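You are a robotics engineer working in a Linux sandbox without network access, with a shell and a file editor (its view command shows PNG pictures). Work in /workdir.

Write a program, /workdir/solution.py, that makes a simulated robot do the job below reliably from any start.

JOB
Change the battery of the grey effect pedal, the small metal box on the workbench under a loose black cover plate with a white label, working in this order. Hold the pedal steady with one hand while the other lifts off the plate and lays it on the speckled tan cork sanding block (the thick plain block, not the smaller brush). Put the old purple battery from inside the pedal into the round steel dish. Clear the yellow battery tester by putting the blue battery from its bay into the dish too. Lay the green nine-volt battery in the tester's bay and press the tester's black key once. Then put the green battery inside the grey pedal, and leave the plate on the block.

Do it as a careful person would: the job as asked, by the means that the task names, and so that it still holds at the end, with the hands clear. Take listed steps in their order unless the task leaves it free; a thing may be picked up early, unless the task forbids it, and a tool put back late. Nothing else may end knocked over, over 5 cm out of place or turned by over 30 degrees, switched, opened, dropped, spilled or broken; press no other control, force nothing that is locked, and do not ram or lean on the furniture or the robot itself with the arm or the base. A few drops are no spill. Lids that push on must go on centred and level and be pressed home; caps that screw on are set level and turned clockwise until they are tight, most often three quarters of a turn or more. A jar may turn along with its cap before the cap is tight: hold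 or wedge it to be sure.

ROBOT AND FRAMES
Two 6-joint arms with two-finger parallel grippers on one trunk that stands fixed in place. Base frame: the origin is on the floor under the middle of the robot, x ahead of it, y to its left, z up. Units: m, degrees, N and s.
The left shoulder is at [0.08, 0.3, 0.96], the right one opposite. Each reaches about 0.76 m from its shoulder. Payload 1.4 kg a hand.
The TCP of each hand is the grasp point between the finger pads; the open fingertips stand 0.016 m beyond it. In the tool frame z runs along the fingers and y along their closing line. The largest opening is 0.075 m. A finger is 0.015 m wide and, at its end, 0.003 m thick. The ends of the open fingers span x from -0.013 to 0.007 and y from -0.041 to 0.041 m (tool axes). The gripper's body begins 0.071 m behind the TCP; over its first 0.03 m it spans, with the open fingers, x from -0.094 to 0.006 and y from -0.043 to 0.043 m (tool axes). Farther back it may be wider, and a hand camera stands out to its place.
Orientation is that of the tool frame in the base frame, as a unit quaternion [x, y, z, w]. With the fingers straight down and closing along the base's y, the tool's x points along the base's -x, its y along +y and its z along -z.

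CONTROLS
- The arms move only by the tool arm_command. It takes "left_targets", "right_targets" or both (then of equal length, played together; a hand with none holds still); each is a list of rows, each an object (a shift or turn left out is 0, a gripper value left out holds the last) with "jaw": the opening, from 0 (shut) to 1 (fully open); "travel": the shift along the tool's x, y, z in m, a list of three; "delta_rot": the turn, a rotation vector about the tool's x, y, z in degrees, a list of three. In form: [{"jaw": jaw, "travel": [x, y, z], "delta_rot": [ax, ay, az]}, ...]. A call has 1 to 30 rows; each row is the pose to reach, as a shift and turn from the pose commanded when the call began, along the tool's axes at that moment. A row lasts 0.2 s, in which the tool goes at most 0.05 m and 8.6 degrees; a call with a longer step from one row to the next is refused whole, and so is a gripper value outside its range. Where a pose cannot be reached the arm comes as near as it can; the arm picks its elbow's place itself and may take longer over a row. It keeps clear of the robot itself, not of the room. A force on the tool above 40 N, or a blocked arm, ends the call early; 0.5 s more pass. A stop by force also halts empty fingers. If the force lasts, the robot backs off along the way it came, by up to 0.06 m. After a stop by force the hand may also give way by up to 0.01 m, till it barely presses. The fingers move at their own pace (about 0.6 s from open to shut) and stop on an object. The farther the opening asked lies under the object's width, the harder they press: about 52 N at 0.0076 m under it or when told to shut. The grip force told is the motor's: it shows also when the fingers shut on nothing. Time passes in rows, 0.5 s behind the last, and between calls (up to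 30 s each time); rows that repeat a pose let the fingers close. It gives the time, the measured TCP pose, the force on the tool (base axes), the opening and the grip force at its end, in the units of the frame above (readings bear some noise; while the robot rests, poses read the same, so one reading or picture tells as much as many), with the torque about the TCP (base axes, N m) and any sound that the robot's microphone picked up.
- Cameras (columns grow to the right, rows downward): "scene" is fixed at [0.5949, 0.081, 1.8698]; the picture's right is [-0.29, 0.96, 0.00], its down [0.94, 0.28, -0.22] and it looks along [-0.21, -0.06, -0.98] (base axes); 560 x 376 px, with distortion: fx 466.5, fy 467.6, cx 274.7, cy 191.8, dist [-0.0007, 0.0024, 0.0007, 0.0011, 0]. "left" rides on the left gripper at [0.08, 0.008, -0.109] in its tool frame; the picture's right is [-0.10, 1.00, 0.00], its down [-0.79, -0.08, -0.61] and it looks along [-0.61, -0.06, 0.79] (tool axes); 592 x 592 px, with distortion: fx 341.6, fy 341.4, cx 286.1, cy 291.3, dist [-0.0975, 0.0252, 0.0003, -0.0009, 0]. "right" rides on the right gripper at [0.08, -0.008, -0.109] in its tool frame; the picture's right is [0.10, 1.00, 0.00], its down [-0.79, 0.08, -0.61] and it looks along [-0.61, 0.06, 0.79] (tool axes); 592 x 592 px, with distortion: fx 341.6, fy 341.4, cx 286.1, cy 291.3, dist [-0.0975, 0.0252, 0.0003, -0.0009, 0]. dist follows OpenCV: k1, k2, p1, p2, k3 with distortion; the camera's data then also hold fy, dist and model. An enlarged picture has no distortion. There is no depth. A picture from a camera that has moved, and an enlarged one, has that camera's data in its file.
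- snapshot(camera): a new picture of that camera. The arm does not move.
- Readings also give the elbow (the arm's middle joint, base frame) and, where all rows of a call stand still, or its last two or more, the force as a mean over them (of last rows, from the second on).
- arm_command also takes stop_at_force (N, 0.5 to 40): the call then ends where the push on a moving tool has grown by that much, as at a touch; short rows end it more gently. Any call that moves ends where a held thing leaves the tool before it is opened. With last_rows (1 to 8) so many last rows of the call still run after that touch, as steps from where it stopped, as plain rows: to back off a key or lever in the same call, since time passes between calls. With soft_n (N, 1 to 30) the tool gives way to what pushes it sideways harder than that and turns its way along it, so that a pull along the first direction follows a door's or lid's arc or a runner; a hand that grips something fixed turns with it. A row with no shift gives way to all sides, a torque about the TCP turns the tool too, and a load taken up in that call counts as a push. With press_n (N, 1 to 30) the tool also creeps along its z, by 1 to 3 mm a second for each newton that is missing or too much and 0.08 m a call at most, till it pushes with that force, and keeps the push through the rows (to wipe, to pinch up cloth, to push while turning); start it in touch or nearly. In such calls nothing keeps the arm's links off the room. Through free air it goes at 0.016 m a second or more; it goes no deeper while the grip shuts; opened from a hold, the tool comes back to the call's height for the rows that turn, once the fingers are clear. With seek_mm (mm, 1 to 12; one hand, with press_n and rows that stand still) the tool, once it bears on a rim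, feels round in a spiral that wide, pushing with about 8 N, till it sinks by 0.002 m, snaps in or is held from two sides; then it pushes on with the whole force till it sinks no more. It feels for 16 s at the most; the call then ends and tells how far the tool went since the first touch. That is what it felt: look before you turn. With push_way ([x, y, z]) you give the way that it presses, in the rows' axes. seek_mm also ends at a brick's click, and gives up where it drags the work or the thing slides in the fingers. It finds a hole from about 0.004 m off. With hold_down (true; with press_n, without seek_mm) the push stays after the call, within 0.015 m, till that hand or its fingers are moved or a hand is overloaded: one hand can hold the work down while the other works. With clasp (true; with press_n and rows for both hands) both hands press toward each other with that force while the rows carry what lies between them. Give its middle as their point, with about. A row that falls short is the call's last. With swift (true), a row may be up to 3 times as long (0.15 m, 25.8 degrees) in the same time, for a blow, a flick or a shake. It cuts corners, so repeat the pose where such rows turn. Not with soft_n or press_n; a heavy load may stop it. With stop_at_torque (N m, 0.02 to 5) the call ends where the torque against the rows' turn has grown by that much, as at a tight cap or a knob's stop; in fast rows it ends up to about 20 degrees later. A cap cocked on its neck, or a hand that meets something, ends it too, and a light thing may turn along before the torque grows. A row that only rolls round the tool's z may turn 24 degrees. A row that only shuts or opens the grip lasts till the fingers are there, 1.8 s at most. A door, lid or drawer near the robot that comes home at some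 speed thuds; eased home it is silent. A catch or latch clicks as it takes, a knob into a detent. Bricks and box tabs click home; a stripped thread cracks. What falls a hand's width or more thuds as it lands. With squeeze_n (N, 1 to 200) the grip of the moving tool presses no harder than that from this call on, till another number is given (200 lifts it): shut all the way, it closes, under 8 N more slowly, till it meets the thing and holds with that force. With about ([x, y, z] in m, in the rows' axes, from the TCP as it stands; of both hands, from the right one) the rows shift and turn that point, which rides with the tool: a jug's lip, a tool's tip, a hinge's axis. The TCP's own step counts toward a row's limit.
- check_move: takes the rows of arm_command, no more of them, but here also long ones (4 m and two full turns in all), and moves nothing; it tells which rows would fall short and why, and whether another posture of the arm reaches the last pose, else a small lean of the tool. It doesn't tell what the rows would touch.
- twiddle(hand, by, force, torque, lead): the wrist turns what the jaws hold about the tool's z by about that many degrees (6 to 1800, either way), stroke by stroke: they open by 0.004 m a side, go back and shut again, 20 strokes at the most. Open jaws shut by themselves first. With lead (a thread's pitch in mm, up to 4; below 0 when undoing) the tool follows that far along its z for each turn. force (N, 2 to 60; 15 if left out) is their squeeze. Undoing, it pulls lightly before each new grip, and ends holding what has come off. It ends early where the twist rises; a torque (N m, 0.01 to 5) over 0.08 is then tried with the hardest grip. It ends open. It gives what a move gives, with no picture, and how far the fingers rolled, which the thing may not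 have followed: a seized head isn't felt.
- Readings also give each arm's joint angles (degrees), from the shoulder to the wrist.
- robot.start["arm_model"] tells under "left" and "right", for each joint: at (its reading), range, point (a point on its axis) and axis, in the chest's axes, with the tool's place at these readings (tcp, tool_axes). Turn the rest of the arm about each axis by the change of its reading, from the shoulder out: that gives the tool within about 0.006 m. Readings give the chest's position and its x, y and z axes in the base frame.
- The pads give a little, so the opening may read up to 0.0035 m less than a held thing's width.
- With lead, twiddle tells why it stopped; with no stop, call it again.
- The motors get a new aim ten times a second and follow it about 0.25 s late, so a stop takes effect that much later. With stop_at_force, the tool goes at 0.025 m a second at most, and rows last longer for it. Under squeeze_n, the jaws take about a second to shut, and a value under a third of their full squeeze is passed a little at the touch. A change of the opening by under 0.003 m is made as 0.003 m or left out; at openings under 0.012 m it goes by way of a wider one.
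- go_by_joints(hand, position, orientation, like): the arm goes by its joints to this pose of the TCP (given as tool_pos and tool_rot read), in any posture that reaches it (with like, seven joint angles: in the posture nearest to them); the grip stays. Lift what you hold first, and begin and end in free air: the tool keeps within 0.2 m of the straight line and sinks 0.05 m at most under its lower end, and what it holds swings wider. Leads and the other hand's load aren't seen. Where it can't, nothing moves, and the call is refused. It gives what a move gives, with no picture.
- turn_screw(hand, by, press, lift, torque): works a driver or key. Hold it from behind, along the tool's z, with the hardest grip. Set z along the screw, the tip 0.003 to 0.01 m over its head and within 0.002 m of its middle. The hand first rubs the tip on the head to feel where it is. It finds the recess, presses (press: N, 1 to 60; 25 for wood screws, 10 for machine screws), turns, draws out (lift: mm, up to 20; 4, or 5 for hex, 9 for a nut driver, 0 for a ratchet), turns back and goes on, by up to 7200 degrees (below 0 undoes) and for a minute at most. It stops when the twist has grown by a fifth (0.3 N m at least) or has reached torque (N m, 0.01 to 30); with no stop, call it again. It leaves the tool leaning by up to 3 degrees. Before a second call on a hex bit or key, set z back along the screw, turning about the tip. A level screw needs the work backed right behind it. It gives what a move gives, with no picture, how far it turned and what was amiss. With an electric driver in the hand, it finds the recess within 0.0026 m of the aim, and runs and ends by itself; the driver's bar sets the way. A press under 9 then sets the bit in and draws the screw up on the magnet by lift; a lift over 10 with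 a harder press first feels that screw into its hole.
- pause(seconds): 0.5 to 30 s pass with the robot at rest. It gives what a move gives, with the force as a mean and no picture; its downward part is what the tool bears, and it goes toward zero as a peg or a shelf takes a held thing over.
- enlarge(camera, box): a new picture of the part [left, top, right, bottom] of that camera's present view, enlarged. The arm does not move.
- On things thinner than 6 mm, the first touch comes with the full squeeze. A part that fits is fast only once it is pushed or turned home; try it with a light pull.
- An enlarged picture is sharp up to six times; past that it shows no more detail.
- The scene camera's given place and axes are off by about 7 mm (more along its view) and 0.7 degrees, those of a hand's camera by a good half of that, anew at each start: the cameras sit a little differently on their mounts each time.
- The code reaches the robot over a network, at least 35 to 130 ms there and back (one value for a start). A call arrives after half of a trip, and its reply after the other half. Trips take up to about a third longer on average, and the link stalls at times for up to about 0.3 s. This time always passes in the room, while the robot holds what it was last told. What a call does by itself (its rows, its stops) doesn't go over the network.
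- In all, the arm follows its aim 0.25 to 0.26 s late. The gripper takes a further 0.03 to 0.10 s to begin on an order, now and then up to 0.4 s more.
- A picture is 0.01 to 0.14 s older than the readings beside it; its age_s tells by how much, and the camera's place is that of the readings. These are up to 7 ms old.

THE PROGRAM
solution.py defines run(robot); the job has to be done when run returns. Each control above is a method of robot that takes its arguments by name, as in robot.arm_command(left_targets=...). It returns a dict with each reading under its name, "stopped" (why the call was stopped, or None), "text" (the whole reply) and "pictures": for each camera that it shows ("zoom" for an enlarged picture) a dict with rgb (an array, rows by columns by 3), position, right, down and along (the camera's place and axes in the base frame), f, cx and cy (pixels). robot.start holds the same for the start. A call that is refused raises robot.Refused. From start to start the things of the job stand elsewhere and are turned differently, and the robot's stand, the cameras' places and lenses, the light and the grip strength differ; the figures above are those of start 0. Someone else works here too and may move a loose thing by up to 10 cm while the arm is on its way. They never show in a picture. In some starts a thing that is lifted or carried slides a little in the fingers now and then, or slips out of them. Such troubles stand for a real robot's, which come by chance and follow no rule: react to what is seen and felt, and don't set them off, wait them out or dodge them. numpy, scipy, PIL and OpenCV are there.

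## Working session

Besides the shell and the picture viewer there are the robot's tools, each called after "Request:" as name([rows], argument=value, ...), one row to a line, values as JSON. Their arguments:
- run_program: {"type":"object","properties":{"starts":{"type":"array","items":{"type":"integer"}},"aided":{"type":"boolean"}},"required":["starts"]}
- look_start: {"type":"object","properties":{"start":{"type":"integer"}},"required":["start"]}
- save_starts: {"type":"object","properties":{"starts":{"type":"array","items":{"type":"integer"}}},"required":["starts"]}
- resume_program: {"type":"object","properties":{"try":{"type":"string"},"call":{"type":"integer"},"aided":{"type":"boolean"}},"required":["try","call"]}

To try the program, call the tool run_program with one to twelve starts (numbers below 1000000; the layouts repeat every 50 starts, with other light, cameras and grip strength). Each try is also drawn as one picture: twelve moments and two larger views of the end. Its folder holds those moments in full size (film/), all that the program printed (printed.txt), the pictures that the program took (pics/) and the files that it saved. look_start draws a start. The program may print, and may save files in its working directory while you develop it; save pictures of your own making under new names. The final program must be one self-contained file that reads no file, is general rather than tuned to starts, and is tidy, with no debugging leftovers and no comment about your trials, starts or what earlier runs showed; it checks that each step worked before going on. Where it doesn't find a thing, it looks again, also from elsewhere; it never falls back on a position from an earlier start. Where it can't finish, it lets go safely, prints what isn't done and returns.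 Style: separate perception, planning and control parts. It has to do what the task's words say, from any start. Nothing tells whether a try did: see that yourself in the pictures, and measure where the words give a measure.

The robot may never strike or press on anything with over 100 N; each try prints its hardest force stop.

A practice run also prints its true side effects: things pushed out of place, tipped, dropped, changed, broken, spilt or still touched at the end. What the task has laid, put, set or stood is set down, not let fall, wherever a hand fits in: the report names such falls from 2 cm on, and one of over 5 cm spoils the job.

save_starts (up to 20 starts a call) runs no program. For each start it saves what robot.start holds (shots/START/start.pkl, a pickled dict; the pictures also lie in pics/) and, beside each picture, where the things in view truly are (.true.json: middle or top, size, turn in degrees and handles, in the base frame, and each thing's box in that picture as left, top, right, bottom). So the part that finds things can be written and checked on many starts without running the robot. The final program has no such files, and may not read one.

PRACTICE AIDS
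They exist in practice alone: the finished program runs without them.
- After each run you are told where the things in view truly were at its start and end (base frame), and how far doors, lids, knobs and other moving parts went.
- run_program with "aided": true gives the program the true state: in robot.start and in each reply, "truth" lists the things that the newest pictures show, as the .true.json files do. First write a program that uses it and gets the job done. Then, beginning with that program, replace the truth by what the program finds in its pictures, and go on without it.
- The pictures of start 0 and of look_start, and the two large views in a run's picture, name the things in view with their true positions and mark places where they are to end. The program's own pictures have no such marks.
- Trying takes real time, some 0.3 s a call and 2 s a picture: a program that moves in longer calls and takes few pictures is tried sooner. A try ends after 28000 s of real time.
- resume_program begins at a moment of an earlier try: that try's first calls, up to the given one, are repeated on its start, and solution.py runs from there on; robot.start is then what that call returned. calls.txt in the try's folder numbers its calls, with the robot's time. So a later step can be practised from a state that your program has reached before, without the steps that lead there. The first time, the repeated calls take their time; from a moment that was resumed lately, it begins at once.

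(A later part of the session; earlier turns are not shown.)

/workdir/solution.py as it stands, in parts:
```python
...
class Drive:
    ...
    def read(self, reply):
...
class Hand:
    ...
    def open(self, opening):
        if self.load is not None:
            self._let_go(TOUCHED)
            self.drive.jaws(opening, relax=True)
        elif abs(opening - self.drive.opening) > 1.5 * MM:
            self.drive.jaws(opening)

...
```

```bash
cd /workdir && cat src/60_drive.py src/62_hand.py src/64_lookout.py
```

```text
# ======================================================================================
# Control: driving the joints
# ======================================================================================

class Mishap(Exception):
    """Something went otherwise than planned; the step can be tried again."""


class Slip(Mishap):
    """A load left the fingers."""


class Misplaced(Mishap):
    """A thing is not where the plan had it."""


class Stuck(Exception):
    """The job cannot go on."""


class Drive:
    """Moves one arm's joints to where they are wanted, allowing for their friction.

    A joint rests short of its command by `PLAY`, on the side it came from, plus a `bias`.
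    """

    PLAY = np.array([0.15, 0.5, 0.4, 0.33, 0.2, 0.2])

    def __init__(self, robot, side):
        self.robot, self.side = robot, side
        chest = Pose(robot.start["chest position"], np.array(robot.start["chest axes"]).T)
        self.model = Kinematics(robot.start["arm_model"][side], chest)
        self.lag, self.bias, self.sounds = np.zeros(6), np.zeros(6), []
        self.tool = self.q = self.opening = None
        self.read(robot.start)

    def read(self, reply):
        def get(name):
            return reply[f"{self.side}_{name}"]
        self.tool = Pose(get("tool_pos"), Rotation.from_quat(get("tool_rot")).as_matrix())
        q = np.array(get("joint angles"))[self.model.joints]
        tool, slopes = self.model.slopes(q)
        self.q = q + np.linalg.pinv(slopes[:3]) @ (self.tool.p - tool.p)
        self.opening = get("gripper_width")
        self.sounds.append(str(reply.get("heard", "")))

    def _commands(self, path, speed):
        """Joint commands, one for each row, that lead along the path."""
        lag, start, commands = self.lag, self.q, []
        for goal in path:
            way = goal - start
            poses = [self.model.forward(start + way * share)[0] for share in np.linspace(0, 1, 7)]
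            shift, angle = 6 * np.max([a.gap(b) for a, b in zip(poses, poses[1:])], 0)
            count = max(1, math.ceil(shift / (0.2 * speed)), math.ceil(angle / 5.5))
            slack = self.bias + np.sign(way) * self.PLAY - lag
            lag = lag + np.clip(slack, -2 * np.abs(way), 2 * np.abs(way))
            if way.any():
                commands += [start + way * share + lag for share in np.r_[1:count + 1, count] / count]
            start = goal
        return commands

    def _play(self, commands, jaw=None, **options):
        """One call with a row for each joint command, and one more for the jaw if given."""
        last = self.q + self.lag
        origin = self.model.forward(last)[0].inverse()
        steps = [origin @ self.model.forward(command)[0] for command in commands]
        rows = [{"travel": s.p.tolist(), "delta_rot": np.degrees(rotvec(s.R)).tolist()} for s in steps]
        if jaw is not None:
            rows.append({**(rows[-1] if rows else {}), "jaw": jaw})
        reply = self.robot.arm_command(**{f"{self.side}_targets": rows}, **options)
        self.read(reply)
        stopped = reply["stopped"] or next((key for key in reply if "out of reach" in key), None)
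        self.lag = self.bias.copy() if stopped else [last, *commands][-1] - self.q
        return stopped

    def follow(self, path, speed=0.15, free=True):
        """Go through joint waypoints; gives the reason if the arm stopped early."""
        last_way = path[-1] - (self.q if len(path) == 1 else path[-2])
        commands = self._commands(path, speed)
        for first in range(0, len(commands), 30):
            stopped = self._play(commands[first:first + 30])
            if stopped:
                return stopped
        if free:
            self.bias += 0.6 * (np.abs(last_way) > 0.5) * np.clip(path[-1] - self.q, -1, 1)
        return None

    def jaws(self, opening, squeeze=None, relax=False):
        """Work the fingers; with `relax` the arm first stops pushing on what it touches."""
        eased = self.q + self.bias + np.clip(self.lag - self.bias, -0.6 * self.PLAY, 0.6 * self.PLAY)
        self._play([eased] * 2 * relax, float(np.clip(opening / OPENING, 0, 1)),
                   **({"squeeze_n": squeeze} if squeeze else {}))


# ======================================================================================
# Control: a hand with its camera
# ======================================================================================

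class Hand:
    """Moves a gripper in true coordinates, and knows what it holds."""

    def __init__(self, robot, side):
        self.robot, self.side, self.sign = robot, side, 1 if side == "left" else -1
        self.drive = Drive(robot, side)
        self.calibration = Calibration(self.drive.model)
        self.mount = self.drive.tool.inverse() @ View(robot.start["pictures"][side]).pose
        self.gains = None
        self.load = self.grip = self.firm_grip = None

    @property
    def pose(self):
        return self.calibration.pose(self.drive.q)

    def balls(self):
        balls = hand_balls(round(self.drive.opening, 3), self.sign)
        if self.load is None:
            return balls
        load = self.load.shape.balls
        return np.vstack([balls, np.c_[self.grip.local(load[:, :3]), load[:, 3]]])

    def tip_balls(self):
        return self.balls()[:, 3] == 0

    def obstacle(self):
        return Thing(f"{self.side} hand", hand_shape(self.drive.opening, self.sign), self.pose)

    # Seeing

    def calibrate_mount(self):
        """Fix the camera's place on the hand by where it sees the fingertips."""
        view = View(self.robot.enlarge(camera=self.side, box=[156, 150, 426, 420])["pictures"]["zoom"])
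        view.pose = self.drive.tool.inverse() @ view.pose
        fingers = Thing("fingers", fingers_shape(self.drive.opening), Pose())
        fit = Fit(view, spread(4.5 * MM, 0.35), [(fingers, spread(0, 0))]).search()
        if fit.quality(fingers) < 0.65:
            return False
        self.mount = fit.camera
        return True

    def view(self):
        picture = self.robot.snapshot(camera=self.side)["pictures"][self.side]
        view = View(picture, 1.0 if self.gains is None else self.gains)
        view.pose = self.pose @ self.mount
        balls = hand_balls(round(self.drive.opening, 3), self.sign)
        fingers, body = balls[:, 3] == 0, (balls[:, 3] > 0) & (balls[:, 0] < 0) & (balls[:, 2] > -0.1)
        for part in (fingers & (balls[:, 1] > 0), fingers & (balls[:, 1] < 0), body):
            view.cover(self.pose(balls[part, :3]), balls[part, 3] + 1.5 * MM)
        if self.gains is None:
            self.gains = view.balance()
        return view

    def check_grip(self, view, others):
        """Measure how the load sits in the fingers: it may slide and swing between them."""
        load = self.load.at(self.pose @ self.firm_grip.inverse())
        slopes = np.kron(np.eye(2), self.pose.R)
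        slopes[:3, 3:] = np.cross(self.pose.R.T, load.pose.p - self.pose(TIP)).T
        fits = []
        for slide, swing in ((1.2 * MM, 2), (5 * MM, 12)):
            play = np.diag(np.r_[slide, 0.8 * MM, slide, np.radians([1.5, swing, 1.5])] ** 2)
            fits.append(Fit(view, spread(0, 0), [(load, slopes @ play @ slopes.T)], others).search(12, 2))
            if fits[0].quality(load) > 0.88 and fits[0].cost < 12:
                break
        firm, loose = (fit.quality(load) - 0.01 * fit.cost for fit in (fits[0], fits[-1]))
        fit = fits[-1] if loose > firm + 0.12 else fits[0]
        if fit.quality(load) > 0.5:
            self.load.pose = fit.pose_of(load)
            self.grip = self.load.pose.inverse() @ self.pose
            if fit is not fits[0]:
                self.firm_grip = self.grip

    def hide_in(self, view):
        """Mark this arm as hiding part of another camera's picture."""
        joints, balls = self.drive.model.forward(self.drive.q)[1], self.balls()
        for k in range(1, 4):
            view.cover(joints[k:k + 2], np.full(2, 0.045))
        for part in (balls[:, 2] > -0.06, (balls[:, 2] <= -0.06) & (balls[:, 0] < 0), balls[:, 0] >= 0.02):
            view.cover(self.pose(balls[part, :3]), balls[part, 3] + 4 * MM)

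    # Moving

    def angles(self, pose):
        q, margin = self.calibration.solve(pose)
        if margin < 0.5:
            raise Mishap(f"the {self.side} arm does not reach there")
        return q

    def follow(self, path, speed, free=True):
        stopped = self.drive.follow(path, speed, free)
        if self.load is not None:
            self.load.pose = self.pose @ self.grip.inverse()
            if stopped:
                self.drive.jaws(0.0)
            if not self.has_load():
                lost = self._let_go(TUMBLED)
                raise Slip(f"the {lost.name} slipped out of the {self.side} hand", lost)
        if stopped:
            raise Mishap(f"the {self.side} arm stopped ({stopped})")

    def go(self, pose, speed=0.06, free=True):
        """Move the tool along a straight line."""
        count = math.ceil(max(self.pose.gap(pose)[0], MM) / 0.025)
        way = [self.angles(self.pose.toward(pose, (k + 1) / count)) for k in range(count)]
        self.follow(way, speed, free)

    def rise(self, by, speed=0.06):
        """Straight up as far as the arm reaches, else up at the shoulder."""
        goal = self.pose.raised(by)
        if self.calibration.solve(goal)[1] > 2:
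            self.go(goal, speed)
        else:
            self.follow([self.drive.q - np.eye(6)[1] * by / 0.008], speed)

    def miss(self, goal):
        """How far the tool is from a goal: across the fingers, along them, in height, in heading."""
        across = unit(goal.R[:, 1] * [1, 1, 0])
        error, along = goal.p - self.pose.p, np.cross(across, Z)
        return np.array([error @ across, error @ along, error[2],
                         math.degrees(math.asin(self.pose.R[:, 1] @ along))])

    def trim(self, goal, tolerance):
        """Small sideways corrections, made at the wrist, where friction matters least."""
        for _ in range(4):
            miss = self.miss(goal)[[0, 1, 3]]
            if (np.abs(miss) < 0.6 * np.array([tolerance, 1.5 * tolerance, 1.2])).all():
                return
            across = unit(goal.R[:, 1] * [1, 1, 0])
            slopes = self.drive.model.slopes(self.drive.q)[1][:, 3:]
            slopes = np.array([across @ slopes[:3] / MM, np.cross(across, Z) @ slopes[:3] / MM,
                               np.degrees(slopes[5])])
            step = np.linalg.solve(slopes.T @ slopes + 0.05 * np.eye(3),
                                   slopes.T @ (miss * [1 / MM, 1 / MM, 1]))
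            self.follow([self.drive.q + np.r_[0, 0, 0, 0.9 * np.clip(step, -2, 2)]], 0.03, free=False)

    def steer(self, goal, tolerance):
        """Bring the tool closer to a goal; tells whether it was there already."""
        miss, angle = np.abs(self.miss(goal)), self.pose.gap(goal)[1]
        if (miss < [tolerance, 1.5 * tolerance + 0.5 * MM, 4 * MM, 1.2 + tolerance / MM / 2]).all() and angle < 4:
            return True
        if miss[:3].max() > 4 * MM or angle > 3:
            self.go(goal)
        self.trim(goal, tolerance)
        return False

    def lower(self, point, push=0.0, slack=2 * MM):
        """Down to a point in the present attitude; gives how far above it the tool ends.

        The arm is soft: aiming `push` lower only makes sure of a touch.
        """
        R, short = self.pose.R, 0.0
        for _ in range(2):
            self.go(Pose(point - Z * (push + min(short, 5 * MM)), R), 0.025, free=False)
            short = self.pose.p[2] - point[2]
            if short < slack:
                break
        return short

    # Gripping

    def _let_go(self, doubt):
        thing, self.load, self.grip, self.firm_grip = self.load, None, None, None
        thing.held, thing.doubt = False, doubt
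        return thing

    def open(self, opening):
        if self.load is not None:
            self._let_go(TOUCHED)
            self.drive.jaws(opening, relax=True)
        elif abs(opening - self.drive.opening) > 1.5 * MM:
            self.drive.jaws(opening)

    def has_load(self):
        return -7 * MM < self.drive.opening - width_at(self.load, self.grip) < 4 * MM

    def take(self, thing, squeeze):
        """Shut the fingers on a thing, which centres it between them."""
        opening = self.drive.opening
        self.drive.jaws(0.0, squeeze)
        seat = self.pose.inverse() @ thing.pose
        axis = seat.R[:, np.argmax(np.abs(seat.R[1]))]
        seat = Pose(seat.p * [1, 0, 1], seat.nudged(np.r_[0, 0, 0, np.cross(axis * np.sign(axis[1]), Y)]).R)
        self.load, self.grip = thing, seat.inverse()
        if not self.has_load():
            self._let_go(TUMBLED)
            self.drive.jaws(opening)
            raise Mishap(f"the {self.side} hand missed the {thing.name}")
        # A battery held by its ends is shorter where the fingers are over its terminals.
        missing = max(0.0, width_at(thing, self.grip) - self.drive.opening - MM)
        self.grip = self.firm_grip = self.grip.shifted(-X * abs(self.grip.R[0, 1]) * missing / 2)
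        thing.held = True


# ======================================================================================
# Control: both hands, and getting the cameras to where they see
# ======================================================================================

class Crew:
    """The two hands, which keep out of each other's way."""

    def __init__(self, robot, planner):
        self.planner, self.holder = planner, None
        self.left, self.right = self.hands = Hand(robot, "left"), Hand(robot, "right")

    def free(self):
        return [hand for hand in self.hands if hand is not self.holder]

    def idle(self):
        return [hand for hand in self.free() if hand.load is None]

    def carrier(self):
        return next((hand for hand in self.hands if hand.load is not None), None)

    def screens(self, hand):
        return [other.obstacle() for other in self.hands if other is not hand]

    def travel(self, hand, q):
        """Over everything to a place above `q`, once the other hand is out of the way."""
        self.park(*(other for other in self.idle() if other is not hand))
        self._travel(hand, q)

    def _travel(self, hand, q):
        route = self.planner.route(hand, q, self.screens(hand))
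        hand.follow(route, 0.15 if hand.load is None else 0.11)

    def park(self, *hands):
        for hand in hands:
            rest = Pose((0.27, 0.34 * hand.sign, 1.06), lean(0, 15))
            if hand.pose.gap(rest)[0] > 0.04:
                self._travel(hand, hand.angles(rest))

    def withdraw(self, hand):
        """Straight up till the fingers and their load are over the things around them."""
        height = self.planner.headroom(hand.pose, hand.balls()[hand.tip_balls()])
        if height > 0:
            hand.rise(height + 2 * MM)


class Lookout:
    """Takes pictures and keeps the scene and the hands' calibrations up to date."""

    SWEEP = [(0.44, 0.12), (0.44, -0.12), (0.56, 0.2), (0.56, -0.2), (0.42, 0.32), (0.42, -0.32),
             (0.54, 0.02), (0.54, -0.02), (0.64, 0.3), (0.64, -0.3), (0.62, 0.08), (0.62, -0.08)]

    def __init__(self, robot, scene, planner, crew):
        self.robot, self.scene, self.planner, self.crew = robot, scene, planner, crew
        self.gains, self.last = None, None

    def look(self, hand, *wanted):
        """One picture from a hand: it places the hand, its load and the things in view.

        Gives the things that it shows; those `wanted` or missing are sought all over it.
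        """
        scene, view, screens = self.scene, hand.view(), self.crew.screens(hand)
        if hand.load is not None:
            hand.check_grip(view, scene.standing())
            screens.append(hand.load)
        camera_spread = hand.calibration.expect(hand.drive.q, view.pose)
        fit, seen, missing = scene.track(view, camera_spread, screens)
        camera, found = fit.camera if fit else view.pose, []
        for thing in scene.things:
            if thing in missing:
                thing.doubt = thing.doubt + ROUGH
            if thing not in seen and (thing in wanted or thing in missing):
                margin = 0.0 if thing in wanted and not thing.measured else 0.15
                found.append(scene.find(thing, view, camera, screens, margin))
        if any(found):
            fit, seen, _ = scene.track(view, camera_spread, screens)
        if fit:
            hand.calibration.learn(hand.drive.q, fit)
            self.last = view, fit.camera
        if hand.load is not None:
            hand.load.pose = hand.pose @ hand.grip.inverse()
        return seen

    def survey(self):
        """A picture from the fixed camera, with the idle hands out of it; gives what it shows."""
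        scene = self.scene
        self.crew.park(*self.crew.idle())
        view = View(self.robot.snapshot(camera="scene")["pictures"]["scene"],
                    1.0 if self.gains is None else self.gains)
        for hand in self.crew.hands:
            hand.hide_in(view)
        if self.gains is None:
            self.gains = view.balance()
        fit, seen, _ = scene.track(view, spread(3 * MM, 0.2), close=False)
        camera = fit.camera if fit else view.pose
        if len(self.crew.idle()) == 2:
            self.planner.places = scene.bare_places(view, camera)
        return seen + [thing for thing in scene.exposed() if thing not in seen
                       and scene.find(thing, view, camera, margin=0.12 * thing.measured)]

    def look_at(self, point, thing, distance, swing=0.0, hand=None):
        """Look at a point with the given hand or the nearer one; tells if the thing is seen."""
        carrier = self.crew.carrier()
        viewers = [carrier] if carrier else self.crew.free()
        for viewer in sorted(viewers, key=lambda h: (h is not hand, -h.sign * point[1])):
            q = self.planner.viewpoint(viewer, point, distance, swing)
            if q is not None:
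                self.crew.travel(viewer, q)
                return thing in self.look(viewer, thing)
        return False

    def inspect(self, thing, hand=None):
        """Measure a thing from close by, seeking it all over the bench if need be."""
        for point, distance, swing in self._leads(thing):
            if self.look_at(point, thing, distance, swing, hand):
                if (np.linalg.norm(thing.pose.p - point) < 0.04 and distance < 0.15
                        or self.look_at(thing.pose.p, thing, 0.105, 0.0, hand)):
                    if thing in self.scene.batteries:
                        self.scene.read_print(thing, *self.last)
                    return
        raise Stuck(f"the {thing.name} cannot be found")

    def _leads(self, thing):
        """Points to look at, each with a distance and a swing of the hand."""
        if thing.pose is not None:
            yield thing.pose.p, 0.105, 0
            thing.doubt = thing.doubt + ROUGH
        self.survey()
        for distance, swing in ((0.105, 0), (0.13, 50), (0.09, -50)):
            if thing.pose is not None:
                yield thing.pose.p, distance, swing
        for swing, (x, y) in itertools.product((0, 45), self.SWEEP):
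            yield np.array([x, y, BENCH]), 0.16, swing

    def get_ready(self):
        """Raise the hands, find the things from above, and calibrate each hand's camera."""
        crew = self.crew
        for hand in crew.hands:
            if hand.pose.p[2] < 0.98:
                hand.go(Pose((0.28, 0.3 * hand.sign, 1.0), lean(0, 4)), 0.12)
        self.survey()
        for hand in crew.hands:
            for x, y in ((0.46, 0.1), (0.5, 0.24), (0.46, 0.34)):
                crew.travel(hand, self.planner.viewpoint(hand, np.array([x, y * hand.sign, BENCH]), 0.16))
                if hand.calibrate_mount():
                    break
            self.look(hand)
```

```bash
cd /workdir && cat src/70_job.py dev/dbg.py dev/build.sh dev/viz.py dev/t16.py
```

```text
# ======================================================================================
# Control: the job
# ======================================================================================

class Job:
    """The steps of the battery change; each checks its result and may be tried again."""

    def __init__(self, robot):
        self.robot, self.scene = robot, Scene()
        self.planner = Planner(self.scene)
        self.crew = Crew(robot, self.planner)
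        self.lookout = Lookout(robot, self.scene, self.planner, self.crew)
        self.false_alarms, self.hold_opening, self.key_pressed = 0, None, False

    def persist(self, step, *arguments):
        """Carry out a step; after a mishap, draw back, take stock and begin it again."""
        self.false_alarms, mishap = 0, None
        for _ in range(9):
            try:
                if mishap:
                    self.recover(mishap)
                return step(*arguments)
            except (Mishap, self.robot.Refused) as error:
                mishap = error
                print(f"Trying again: {error.args[0]}.")
        raise Stuck(mishap.args[0])

    def recover(self, mishap):
        if isinstance(mishap, Slip):
            lost = mishap.args[1]
            lost.pose, lost.fell = self.scene.settled(lost), True
        for hand in self.crew.free():
            self.crew.withdraw(hand)
        if isinstance(mishap, Misplaced):
            self.false_alarms += 1
            self.lookout.survey()

    def setback(self, hand, reason):
        """A mishap that speaks against the hand's present pose."""
        self.planner.setbacks.append(hand.pose)
        return Mishap(reason)

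    def approach(self, move, aim, tolerance, last_gap):
        """Line the hand up over aim(), which is asked anew after each look.

        It looks from on high, from just over the things nearby, and from `last_gap` over the aim.
        """
        hand, anchor, planned = move.hand, move.anchor, aim()
        wanted = [anchor] * (anchor in self.scene.things)
        entry = max(last_gap, self.planner.headroom(planned, hand.balls()[hand.tip_balls()]))

        def check():
            self.lookout.look(hand, *wanted)
            shift, angle = aim().gap(planned)
            if shift > 0.015 or angle > 10:
                raise Misplaced(f"the {anchor.name} has moved")
            if wanted and not anchor.measured and self.false_alarms < 3:
                self.planner.setbacks.append(planned)
                raise Misplaced(f"the {anchor.name} is not where it was")

        self.crew.travel(hand, hand.angles(planned.raised(entry)))
        check()
        hand.follow([hand.angles(aim().raised(entry))], 0.06)
        for gap in (entry, last_gap) if entry > last_gap + 8 * MM else (entry,):
            if gap < entry:
                hand.lower(aim().raised(gap).p, slack=np.inf)
            for _ in range(5):
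                check()
                if hand.steer(aim().raised(gap), tolerance):
                    break

    def pick(self, move):
        hand, thing = move.hand, move.anchor

        def aim():
            return thing.pose @ move.tool

        hand.open(move.opening)
        depth = -lowest(thing.shape.balls, Pose(-thing.pose.p, -thing.pose.R)) - lowest(
            hand.balls()[hand.tip_balls()], aim())
        spare = (move.opening - width_at(thing, move.tool)) / 2
        self.approach(move, aim, float(np.clip(spare / 3, 0.6 * MM, 1.2 * MM)), depth + 6 * MM)
        if hand.lower(aim().p, slack=depth / 3) > max(0.55 * depth, 1.8 * MM):
            thing.doubt = thing.doubt + TOUCHED
            raise self.setback(hand, f"the fingers do not get round the {thing.name}")
        lift = self.planner.lift(thing, thing.pose)
        hand.take(thing, 40)
        self.scene.opened |= thing is self.scene.plate
        hand.rise(lift)

    def put(self, hand, stop, goal):
        """Set the hand's load down at a stop on the way to the goal, or at the goal itself."""
        thing, balls = hand.load, hand.load.shape.balls
        self.lookout.look(hand)
        choice = self.planner.set_down(self.crew.free(), hand, stop, goal, self.crew.screens(hand))
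        if choice is None:
            raise Stuck(f"there is no place for the {thing.name}")
        move, stop = choice
        spot = move.tool @ hand.grip.inverse()

        def aim(R=None):
            """The planned tool pose, shifted for how the load now sits in the fingers."""
            tool, wanted = move.anchor.pose @ move.tool, move.anchor.pose @ spot
            tool = Pose(tool.p, tool.R if R is None else R)
            actual = tool @ hand.grip.inverse()
            return tool.shifted([*(wanted.p - actual.p)[:2], lowest(balls, wanted) - lowest(balls, actual)])

        self.approach(move, aim, stop.tolerance, self.planner.lift(thing, move.anchor.pose @ spot))
        if hand.lower(aim(hand.pose.R).p, push=4 * MM, slack=3 * MM) > 5.5 * MM:
            raise self.setback(hand, f"the {thing.name} meets something on its way down")
        hand.open(move.opening)
        thing.pose, thing.fell = self.scene.settled(thing), False
        self.crew.withdraw(hand)

    def move(self, thing, goal):
        """Get a thing to its goal, and see that it is there."""
        crew, lookout, hand = self.crew, self.lookout, self.crew.carrier()
        for detours in range(6):
            stop = None
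            if not thing.held:
                lookout.inspect(thing, hand)
                if goal.anchor.pose is not None and goal.met(thing) and not thing.fell:
                    return
            if not goal.anchor.measured:
                lookout.inspect(goal.anchor)
            if not thing.held:
                screens = [crew.holder.obstacle()] if crew.holder else []
                carry = self.planner.next_carry(crew.free(), thing, goal, screens, detours)
                if carry is None and goal.met(thing):
                    return
                if carry is None and crew.holder and self.scene.opened:
                    self.release_pedal()
                    continue
                if carry is None:
                    raise Stuck(f"no hand can take the {thing.name} to the {goal.anchor.name}")
                pick, stop = carry
                self.pick(pick)
            hand = crew.carrier()
            self.put(hand, stop, goal)
        raise Stuck(f"the {thing.name} does not get to the {goal.anchor.name}")

    def hold_pedal(self):
        """Pinch the pedal's wall with the hand that is farther from the block."""
        crew, pedal = self.crew, self.scene.pedal
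        for thing in (self.scene.block, self.scene.plate):
            if not thing.measured:
                self.lookout.inspect(thing)
        hand = crew.right if self.scene.block.pose.p[1] > -0.05 else crew.left
        self.lookout.inspect(pedal, hand)
        move = self.planner.hold(hand)
        if move is None:
            raise Stuck("the pedal cannot be held")
        hand.open(move.opening)
        self.approach(move, lambda: pedal.pose @ move.tool, 1.0 * MM, 15 * MM)
        if hand.lower((pedal.pose @ move.tool).p, slack=3 * MM) > 5 * MM:
            raise self.setback(hand, "the fingers do not get round the pedal's wall")
        hand.drive.jaws(0.0, 12)
        for thing in (pedal, self.scene.plate):
            thing.doubt = ROUGH
        if not 1.5 * MM < hand.drive.opening < move.opening - 2 * MM:
            hand.open(move.opening)
            raise self.setback(hand, "the fingers missed the pedal's wall")
        crew.holder, self.hold_opening = hand, move.opening

    def release_pedal(self):
        hand, self.crew.holder = self.crew.holder, None
        if hand is not None:
            hand.open(self.hold_opening)
            self.scene.pedal.doubt = ROUGH
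            self.crew.withdraw(hand)

    def test_battery(self):
        """Lay the green battery in the bay and press the key; its click tells that it went down."""
        tester = self.scene.tester
        if self.key_pressed:
            return
        bay = InBay(self.scene, tester)
        self.move(self.scene.green, bay)
        move = min(filter(None, map(self.planner.press, self.crew.hands)), key=lambda m: m.cost, default=None)
        if move is None:
            raise Stuck("no hand reaches the tester's key")
        hand = move.hand
        hand.open(0.0)
        self.approach(move, lambda: tester.pose @ move.tool, 1.2 * MM, 9 * MM)
        if not bay.met(self.scene.green):
            raise Misplaced("the green battery is no longer in the bay")
        hand.drive.sounds.clear()
        try:
            for push in (12 * MM, 24 * MM):
                if not any("click" in sound for sound in hand.drive.sounds):
                    hand.lower((tester.pose @ move.tool).p, push, np.inf)
            pressed_at = hand.pose
            hand.rise(0.02)
        finally:
            self.key_pressed = any("click" in sound for sound in hand.drive.sounds)
        if not self.key_pressed:
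            self.planner.setbacks.append(pressed_at)
            raise Mishap("the key did not click")

    def review(self, goals):
        """See from above that all is where it was put, and mend what is not."""
        seen = self.lookout.survey()
        for thing, goal in goals:
            if thing not in seen or not goal.met(thing):
                self.move(thing, goal)

    def clear_hands(self):
        """Set down whatever is held, let go of the pedal and draw the hands back."""
        carrier = self.crew.carrier()
        if carrier:
            try:
                self.put(carrier, None, OnBench(self.scene, self.planner.stops(carrier.pose.p)))
            except (Mishap, Stuck):
                if carrier.load is not None:
                    self.put_down_here(carrier)
        self.release_pedal()
        self.crew.park(*self.crew.idle())

    def put_down_here(self, hand):
        gap = lowest(hand.balls(), hand.pose) - self.scene.support(hand.load.pose.p)
        hand.lower(hand.pose.p - Z * gap, push=6 * MM)
        hand.open(min(OPENING, hand.drive.opening + 8 * MM))
        self.crew.withdraw(hand)

    def steps(self):
        """What is to be done, in its order: (words, method, arguments)."""
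        scene = self.scene
        goals = [(scene.plate, OnBlock(scene, scene.block)), (scene.purple, InDish(scene, scene.dish)),
                 (scene.blue, InDish(scene, scene.dish)), (scene.green, InPedal(scene, scene.pedal))]
        return [("look over the bench", self.lookout.get_ready, ()),
                ("hold the pedal", self.hold_pedal, ()),
                ("lay the plate on the block", self.move, goals[0]),
                ("let go of the pedal", self.release_pedal, ()),
                ("put the purple battery into the dish", self.move, goals[1]),
                ("put the blue battery into the dish", self.move, goals[2]),
                ("test the green battery", self.test_battery, ()),
                ("put the green battery into the pedal", self.move, goals[3]),
                ("check the result", self.review, (goals,))]

    def run(self):
        to_do = self.steps()
        try:
            while to_do:
                self.persist(to_do[0][1], *to_do[0][2])
                to_do.pop(0)
        except Stuck as reason:
            print(f"Stopping: {reason}.")
        try:
            self.persist(self.clear_hands)
        except Stuck:
            to_do.append(("draw the hands back",))
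        print("Not done: " + "; ".join(step[0] for step in to_do) if to_do else "The battery is changed.")


def run(robot):
    Job(robot).run()
# ---- debugging harness (not part of the final program)
import pickle, time, traceback, builtins
np.set_printoptions(suppress=True,precision=1,linewidth=200)
_out=open('trace.txt','w')
def note(*a): builtins.print(*a,file=_out,flush=True)
_NAMES={'grey effect pedal':'pedal','pedal base plate':'plate','battery tester':'tester','sanding block':'block','steel parts dish':'dish','old nine-volt battery':'purple battery','blue nine-volt battery':'blue battery','green nine-volt battery':'green battery'}
class Spy:
    def __init__(s,robot): s.r=robot; s.start=robot.start; s.Refused=robot.Refused; s.n=0; s.truth={}; s.pic=None; s.views=[]
    def __getattr__(s,n):
        def f(**k):
            r=getattr(s.r,n)(**k); s.n+=1
            for t in r.get('truth',[]) or []:
                if t['name'] in _NAMES: s.truth[_NAMES[t['name']]]=t
            if r.get('pictures'): s.pic=list(r['pictures'].values())[0]; s.picn=s.n
            if n=='arm_command':
                h='left' if 'left_targets' in k else 'right'; rows=k[h+'_targets']
                extra=[f'{kk}={str(v)[:160]}' for kk,v in r.items() if v and not kk.startswith(('left_','right_','chest','text','pictures','clock','truth','left joints','right joints'))]
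                note(f"   #{s.n} t={r['clock']:.0f} {h} rows={len(rows)}",f"jaw={rows[-1]['jaw']*75:.1f}" if 'jaw' in rows[-1] else '',np.array(r[h+'_tool_pos'])*1e3,'w=%.1f g=%.0f F='%(r[h+'_gripper_width']*1e3,r[h+'_gripper_force']),np.array(r[h+'_contact_force']),*extra)
            return r
        return f
def _ypr(T):
    y=T.R[:,1]; yaw=math.degrees(math.atan2(-y[0],y[1])); f=turn(Z,yaw)[:,0]; z=T.R[:,2]
    return f'yaw {yaw:.0f} pitch {math.degrees(math.atan2(z@f,-z[2])):.0f} roll {math.degrees(math.asin(y[2])):.0f}'
def _mv(m):
    if m is None: return 'None'
    T=m.anchor.pose@m.tool
    return f'{m.hand.side} {m.anchor.name} cost {m.cost:.2f} at {T.p*1e3} {_ypr(T)} open {m.opening*1e3:.0f}'
def _wrap(cls,name,before=None,after=None):
    f=getattr(cls,name)
    def g(self,*a,**k):
        if before: before(self,*a,**k)
        t=time.process_time(); r=f(self,*a,**k)
        if after: after(self,r,time.process_time()-t,*a,**k)
        return r
    setattr(cls,name,g)
_fits=[]
for _n in('search','refine'): _wrap(Fit,_n,after=lambda f,r,t,*a,**k:_fits.append(f) if not _fits or _fits[-1] is not f else None)
def _draw(job,tag):
    if not _fits: return
    im=np.uint8(255*(_fits[-1].view.rgb[:,:,::-1]/255)**0.8); im[_fits[-1].view.covered]//=2; im=cv2.resize(im,None,fx=1.5,fy=1.5,interpolation=cv2.INTER_CUBIC); done=set()
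    for f in _fits[::-1]:
        for t,e in zip(f.things,f.edges()):
            if t.name in done or not len(e): continue
            done.add(t.name); o,s=e.match(f.view,2)
            for p,oo,ss in zip(e.pixels,o,s):
                q=(p+.5)*1.5-.5; cv2.circle(im,(int(q[0]*16),int(q[1]*16)),16,(0,255,0) if ss>.5 and abs(oo)<1.5 else (0,0,255),-1,cv2.LINE_AA,4)
    cv2.imwrite(f'v{job.robot.picn:03d}_{tag}.jpg',im,[1,88])
def _things(job,seen):
    Q={}
    for f in _fits:
        for t in f.things:
            if t.name in f.matched: Q[t.name]=(f.quality(t),f.seen[t.name])
    o=[]
    for t in job.scene.things:
        if t.name in Q:
            tr=job.robot.truth.get(t.name); e=''
            if tr and t.pose is not None: e=f" e{(t.pose.p-tr['centre'])*1e3}{wrap(t.pose.yaw-tr['yaw'],360 if 'batt' in t.name else 180):.0f}" if t.name!='dish' else f" e{(t.pose.p-tr['centre'])*1e3}"
            o.append(f"{t.name[:3]}{'' if t in seen else '*' if t.held else '?'} {Q[t.name][0]:.2f}/{Q[t.name][1]}{e}")
    return ' | '.join(o)
_looks=[]
def _save(L,kind,hand,w):
    def P(p): return None if p is None else (p.p.copy(),p.R.copy())
    _looks.append(dict(kind=kind,side=hand and hand.side,wanted=[t.name for t in w],opened=L.scene.opened,things=[(t.name,P(t.pose),t.doubt.copy(),t.held) for t in L.scene.things],
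        hands={h.side:dict(q=h.drive.q.copy(),opening=h.drive.opening,state=h.calibration.state.copy(),cov=h.calibration.cov.copy(),last=h.calibration.last,mount=P(h.mount),gains=h.gains,load=h.load and h.load.name,grip=P(h.grip),firm=P(h.firm_grip)) for h in L.crew.hands},gains=L.gains))
def _keep(L):
    p=dict(L.robot.pic); p['rgb']=cv2.imencode('.jpg',p['rgb'][:,:,::-1],[1,97,cv2.IMWRITE_JPEG_SAMPLING_FACTOR,cv2.IMWRITE_JPEG_SAMPLING_FACTOR_444])[1]
    _looks[-1].update(pic=p,n=L.robot.picn,truth=dict(L.robot.truth),after=[(t.name,t.pose and (t.pose.p,t.pose.R)) for t in L.scene.things])
def _prelook(job,hand,*w): _fits.clear(); hand.before=hand.pose; _save(job,'look',hand,w)
def _look(job,seen,t,hand,*w):
    note(f'  look #{job.robot.picn} {hand.side} {t:.1f}s corr',hand.before.twist_to(hand.pose)*np.r_[[1e3]*3,[57.3]*3],_things(job,seen)); _draw(job,hand.side); _keep(job)
    if hand.load is not None: G=hand.grip.inverse(); note('     grip',G.p*1e3,'SLID' if hand.grip is hand.firm_grip else '',_ypr(hand.pose),'load tilt',np.degrees(np.arcsin(hand.load.pose.R[2,:2])))
_wrap(Lookout,'look',_prelook,_look)
_wrap(Lookout,'survey',lambda j:(_fits.clear(),j.crew.park(*j.crew.idle()),_save(j,'survey',None,())),lambda j,seen,t:(note(f'  survey #{j.robot.picn} {t:.1f}s',_things(j,seen)),_draw(j,'scene'),_keep(j)))
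_wrap(Hand,'calibrate_mount',lambda h:_fits.clear(),lambda h,r,t:note('  mount',h.side,r,h.mount.p*1e3,_fits[-1].quality(_fits[-1].things[0])))
_wrap(Hand,'steer',lambda h,g,tol:note('  steer miss',h.miss(g)*[1e3,1e3,1e3,1],'angle %.1f'%h.pose.gap(g)[1]))
_wrap(Hand,'lower',None,lambda h,r,t,p,*a,**k:note('  lowered; off by',(h.pose.p-p)*1e3,a,k))
_wrap(Job,'approach',lambda j,m,*a,**k:note(' approach',_mv(m)))
_wrap(Planner,'next_carry',None,lambda j,r,t,*a:note(f' plan {t:.1f}s',r and (_mv(r[0]),'->',r[1].anchor.name,getattr(r[1],'places',[''])[0])))
_wrap(Job,'move',lambda j,t,*a,**k:note('MOVE',t.name))
_wrap(Lookout,'inspect',lambda j,t,*a,**k:note('INSPECT',t.name))
def print(*a): builtins.print(*a); note('PRINT',*a)
def main(spy): Job(spy).run()
def run(robot):
    t=time.time(); spy=Spy(robot)
    try: main(spy)
    except Exception: note(traceback.format_exc()); builtins.print(traceback.format_exc()[-500:])
    pickle.dump(dict(start={k:v for k,v in robot.start.items() if k!='pictures'},looks=_looks),open('looks.pkl','wb'))
    note('TRUTH',*[f"{k[:3]} {np.array(v['centre'])*1e3} yaw {v.get('yaw')} tilt {v.get('tilt')};" for k,v in spy.truth.items()])
    builtins.print('real time %.0f'%(time.time()-t))
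#!/bin/bash
# build.sh [extra files]: concatenates src (and extras) into solution.py, and src alone into dev/sol.py
cd /workdir
cat src/*.py > dev/sol.py
cat src/*.py "$@" > solution.py
import sys; sys.path.insert(0,'/workdir/dev')
from sol import *
from util import loadlog, mont
import json, pickle, glob
def draw(fit,scale=1,crop=False):
    im=cv2.resize(np.uint8(255*(fit.view.rgb[:,:,::-1]/255)**0.8),None,fx=scale,fy=scale,interpolation=cv2.INTER_CUBIC)
    px=[]
    for e in fit.edges():
        if not len(e): continue
        o,s=e.match(fit.view,2); px.append(e.pixels)
        for p,oo,ss in zip(e.pixels,o,s):
            q=(p+.5)*scale-.5
            cv2.circle(im,(int(q[0]*16),int(q[1]*16)),18,(0,255,0) if ss>.5 and abs(oo)<1.3 else (0,0,255),-1,cv2.LINE_AA,4)
    if crop and px:
        px=np.concatenate(px)*scale; a=np.maximum(px.min(0)-25,0).astype(int); b=(px.max(0)+25).astype(int); im=im[a[1]:b[1],a[0]:b[0]]
    return im
NAMES={'grey effect pedal':'pedal','pedal base plate':'plate','battery tester':'tester','sanding block':'block','steel parts dish':'dish','old nine-volt battery':'purple','blue nine-volt battery':'blue','green nine-volt battery':'green'}
def shape_of(n):
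    return battery_shape(n) if n in('purple','blue','green') else globals()[n+'_shape']()
def truth_things(lst):
    out={}
    for t in lst:
        n=NAMES.get(t['name'])
        if n:
            c=list(t['centre']); 
            if 'foot_top_z' in t: c[2]=np.mean(t['foot_top_z'])
            out[n]=Thing(n,shape_of(n),Pose(c,turn(Z,t['yaw'])))
    return out
def truth0(i):
    l=[]
    for c in ('left','right','scene'): l+=json.load(open(f'/workdir/shots/{i%50}/pics/000_{c}.true.json'))['things']
    T=truth_things(l)
    if 'tester' not in T: T['tester']=Thing('tester',tester_shape(),Pose(T['pedal'].pose.p*[1,1,0]+[.05,-.18,.893],turn(Z,-90)))
    return T
def readpose(r,h): return Pose(r[h+'_tool_pos'],Rotation.from_quat(r[h+'_tool_rot']).as_matrix())
from viz import *
np.set_printoptions(suppress=True,precision=2,linewidth=200)
for i in range(40):
    S=pickle.load(open(f'/workdir/shots/{i}/start.pkl','rb')); T=truth0(i); v=View(S['pictures']['scene']); g=v.balance()
    f=Fit(v,spread(7*MM,.7),[(T[n],spread(0,0)) for n in('plate','tester','block','dish','blue','green')]).search()
    o=[]
    for n in('blue','green'):
        pts=np.array([(x,y,8.5) for x in np.arange(-20,19,2) for y in range(-10,11,2)])*MM
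        px=v.project(T[n].pose(pts),f.camera); c=v.sample(v.rgb,px[None]); h=cv2.cvtColor(c,cv2.COLOR_RGB2HSV)[0]
        k=h[:,1]>np.percentile(h[:,1],40)
        sp=Overhead(v,f.camera,T[n].pose.p[2]+.0085).spots(T[n].shape)
        ok=[np.hypot(*(np.array(s[1:3])-T[n].pose.p[:2]))<.01 for s in sp]
        o.append(f"{n[0]} H{np.median(h[k,0]):.0f} S{100*np.median(h[k,1]):.0f} q{f.quality(T[n]):.2f} c{f.colouring(T[n]):.2f} spot {max([s[0] for s,k in zip(sp,ok) if k],default=0):.2f}/{max([s[0] for s,k in zip(sp,ok) if not k],default=0):.2f}")
    print(i,g,' | '.join(o),' '.join(f'{f.quality(T[n]):.2f}' for n in('plate','tester','block','dish')))
```

```bash
cd /workdir && dev/build.sh dev/dbg.py && python3 -c "import ast;ast.parse(open('solution.py').read())"
```

```text
(no output)
```

Request:
run_program(starts=[0], aided=true)

```text
start 0: the program ran to its end; ended at 379 s after 226 calls; force stops 0; side effects: none; picture: runs/012_start0/film.png
truly, at the start (base frame, m): grey effect pedal middle [0.52, 0.03, 0.904], turned 0.0 degrees; pedal base plate middle [0.495, 0.036, 0.929], turned 0.0 degrees; sanding block middle [0.441, 0.136, 0.895], turned -158.0 degrees; old nine-volt battery middle [0.548, 0.029, 0.904], turned -90.0 degrees; steel parts dish middle [0.6, 0.2, 0.901], turned -90.0 degrees; blue nine-volt battery middle [0.552, -0.125, 0.902], turned -90.0 degrees; green nine-volt battery middle [0.449, -0.07, 0.888], turned 104.0 degrees; tester bay top [0.552, -0.123, 0.894], turned -90.0 degrees; battery test key middle [0.552, -0.185, 0.909], slid to -0.0 (shut 0.0, open 0.002); battery tester middle [0.57, -0.15, 0.893], turned -90.0 degrees; grey pedal jack middle [0.496, -0.009, 0.902], turned to 0.0 degrees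 (shut 0.0, open 8.0); top bench drawer middle [0.585, -0.57, 0.76], slid to 0.0 (shut 0.0, open 0.36); pot holding block middle [0.725, 0.355, 0.895], turned -90.0 degrees; volume pot middle [0.725, 0.37, 0.903], turned -90.0 degrees; desoldering wick middle [0.741, 0.214, 0.884], turned -20.0 degrees; red plectrum middle [0.714, 0.145, 0.881], turned -60.0 degrees
truly, at the end (base frame, m): grey effect pedal middle [0.523, 0.034, 0.904], turned 2.0 degrees; pedal base plate middle [0.442, 0.135, 0.911], turned 22.0 degrees; sanding block middle [0.441, 0.136, 0.895], turned -158.0 degrees; old nine-volt battery middle [0.621, 0.22, 0.902], turned -60.0 degrees; steel parts dish middle [0.6, 0.2, 0.901], turned -90.0 degrees; blue nine-volt battery middle [0.586, 0.181, 0.902], turned -60.0 degrees; green nine-volt battery middle [0.556, 0.038, 0.904], turned -88.0 degrees; tester bay top [0.549, -0.126, 0.894], turned -88.0 degrees; battery test key middle [0.551, -0.187, 0.909], slid to -0.0 (shut 0.0, open 0.002); battery tester middle [0.567, -0.152, 0.893], turned -88.0 degrees; grey pedal jack middle [0.5, -0.006, 0.902], turned to 0.0 degrees (shut 0.0, open 8.0)
truly, parts that move: battery test key slides from 0 (shut) to 2 (open) mm: -0 at the start, -0 to 2 on the way, -0 at the end; grey pedal jack turns from 0 (shut) to 8 (open) degrees: 0 at the start, 0 to 0 on the way, 0 at the end; top bench drawer slides from 0 (shut) to 360 (open) mm: 0 at the start, 0 to 0 on the way, 0 at the end
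Trying again: the blue battery has moved.
Trying again: the green battery has moved.
The battery is changed.
real time 298
```

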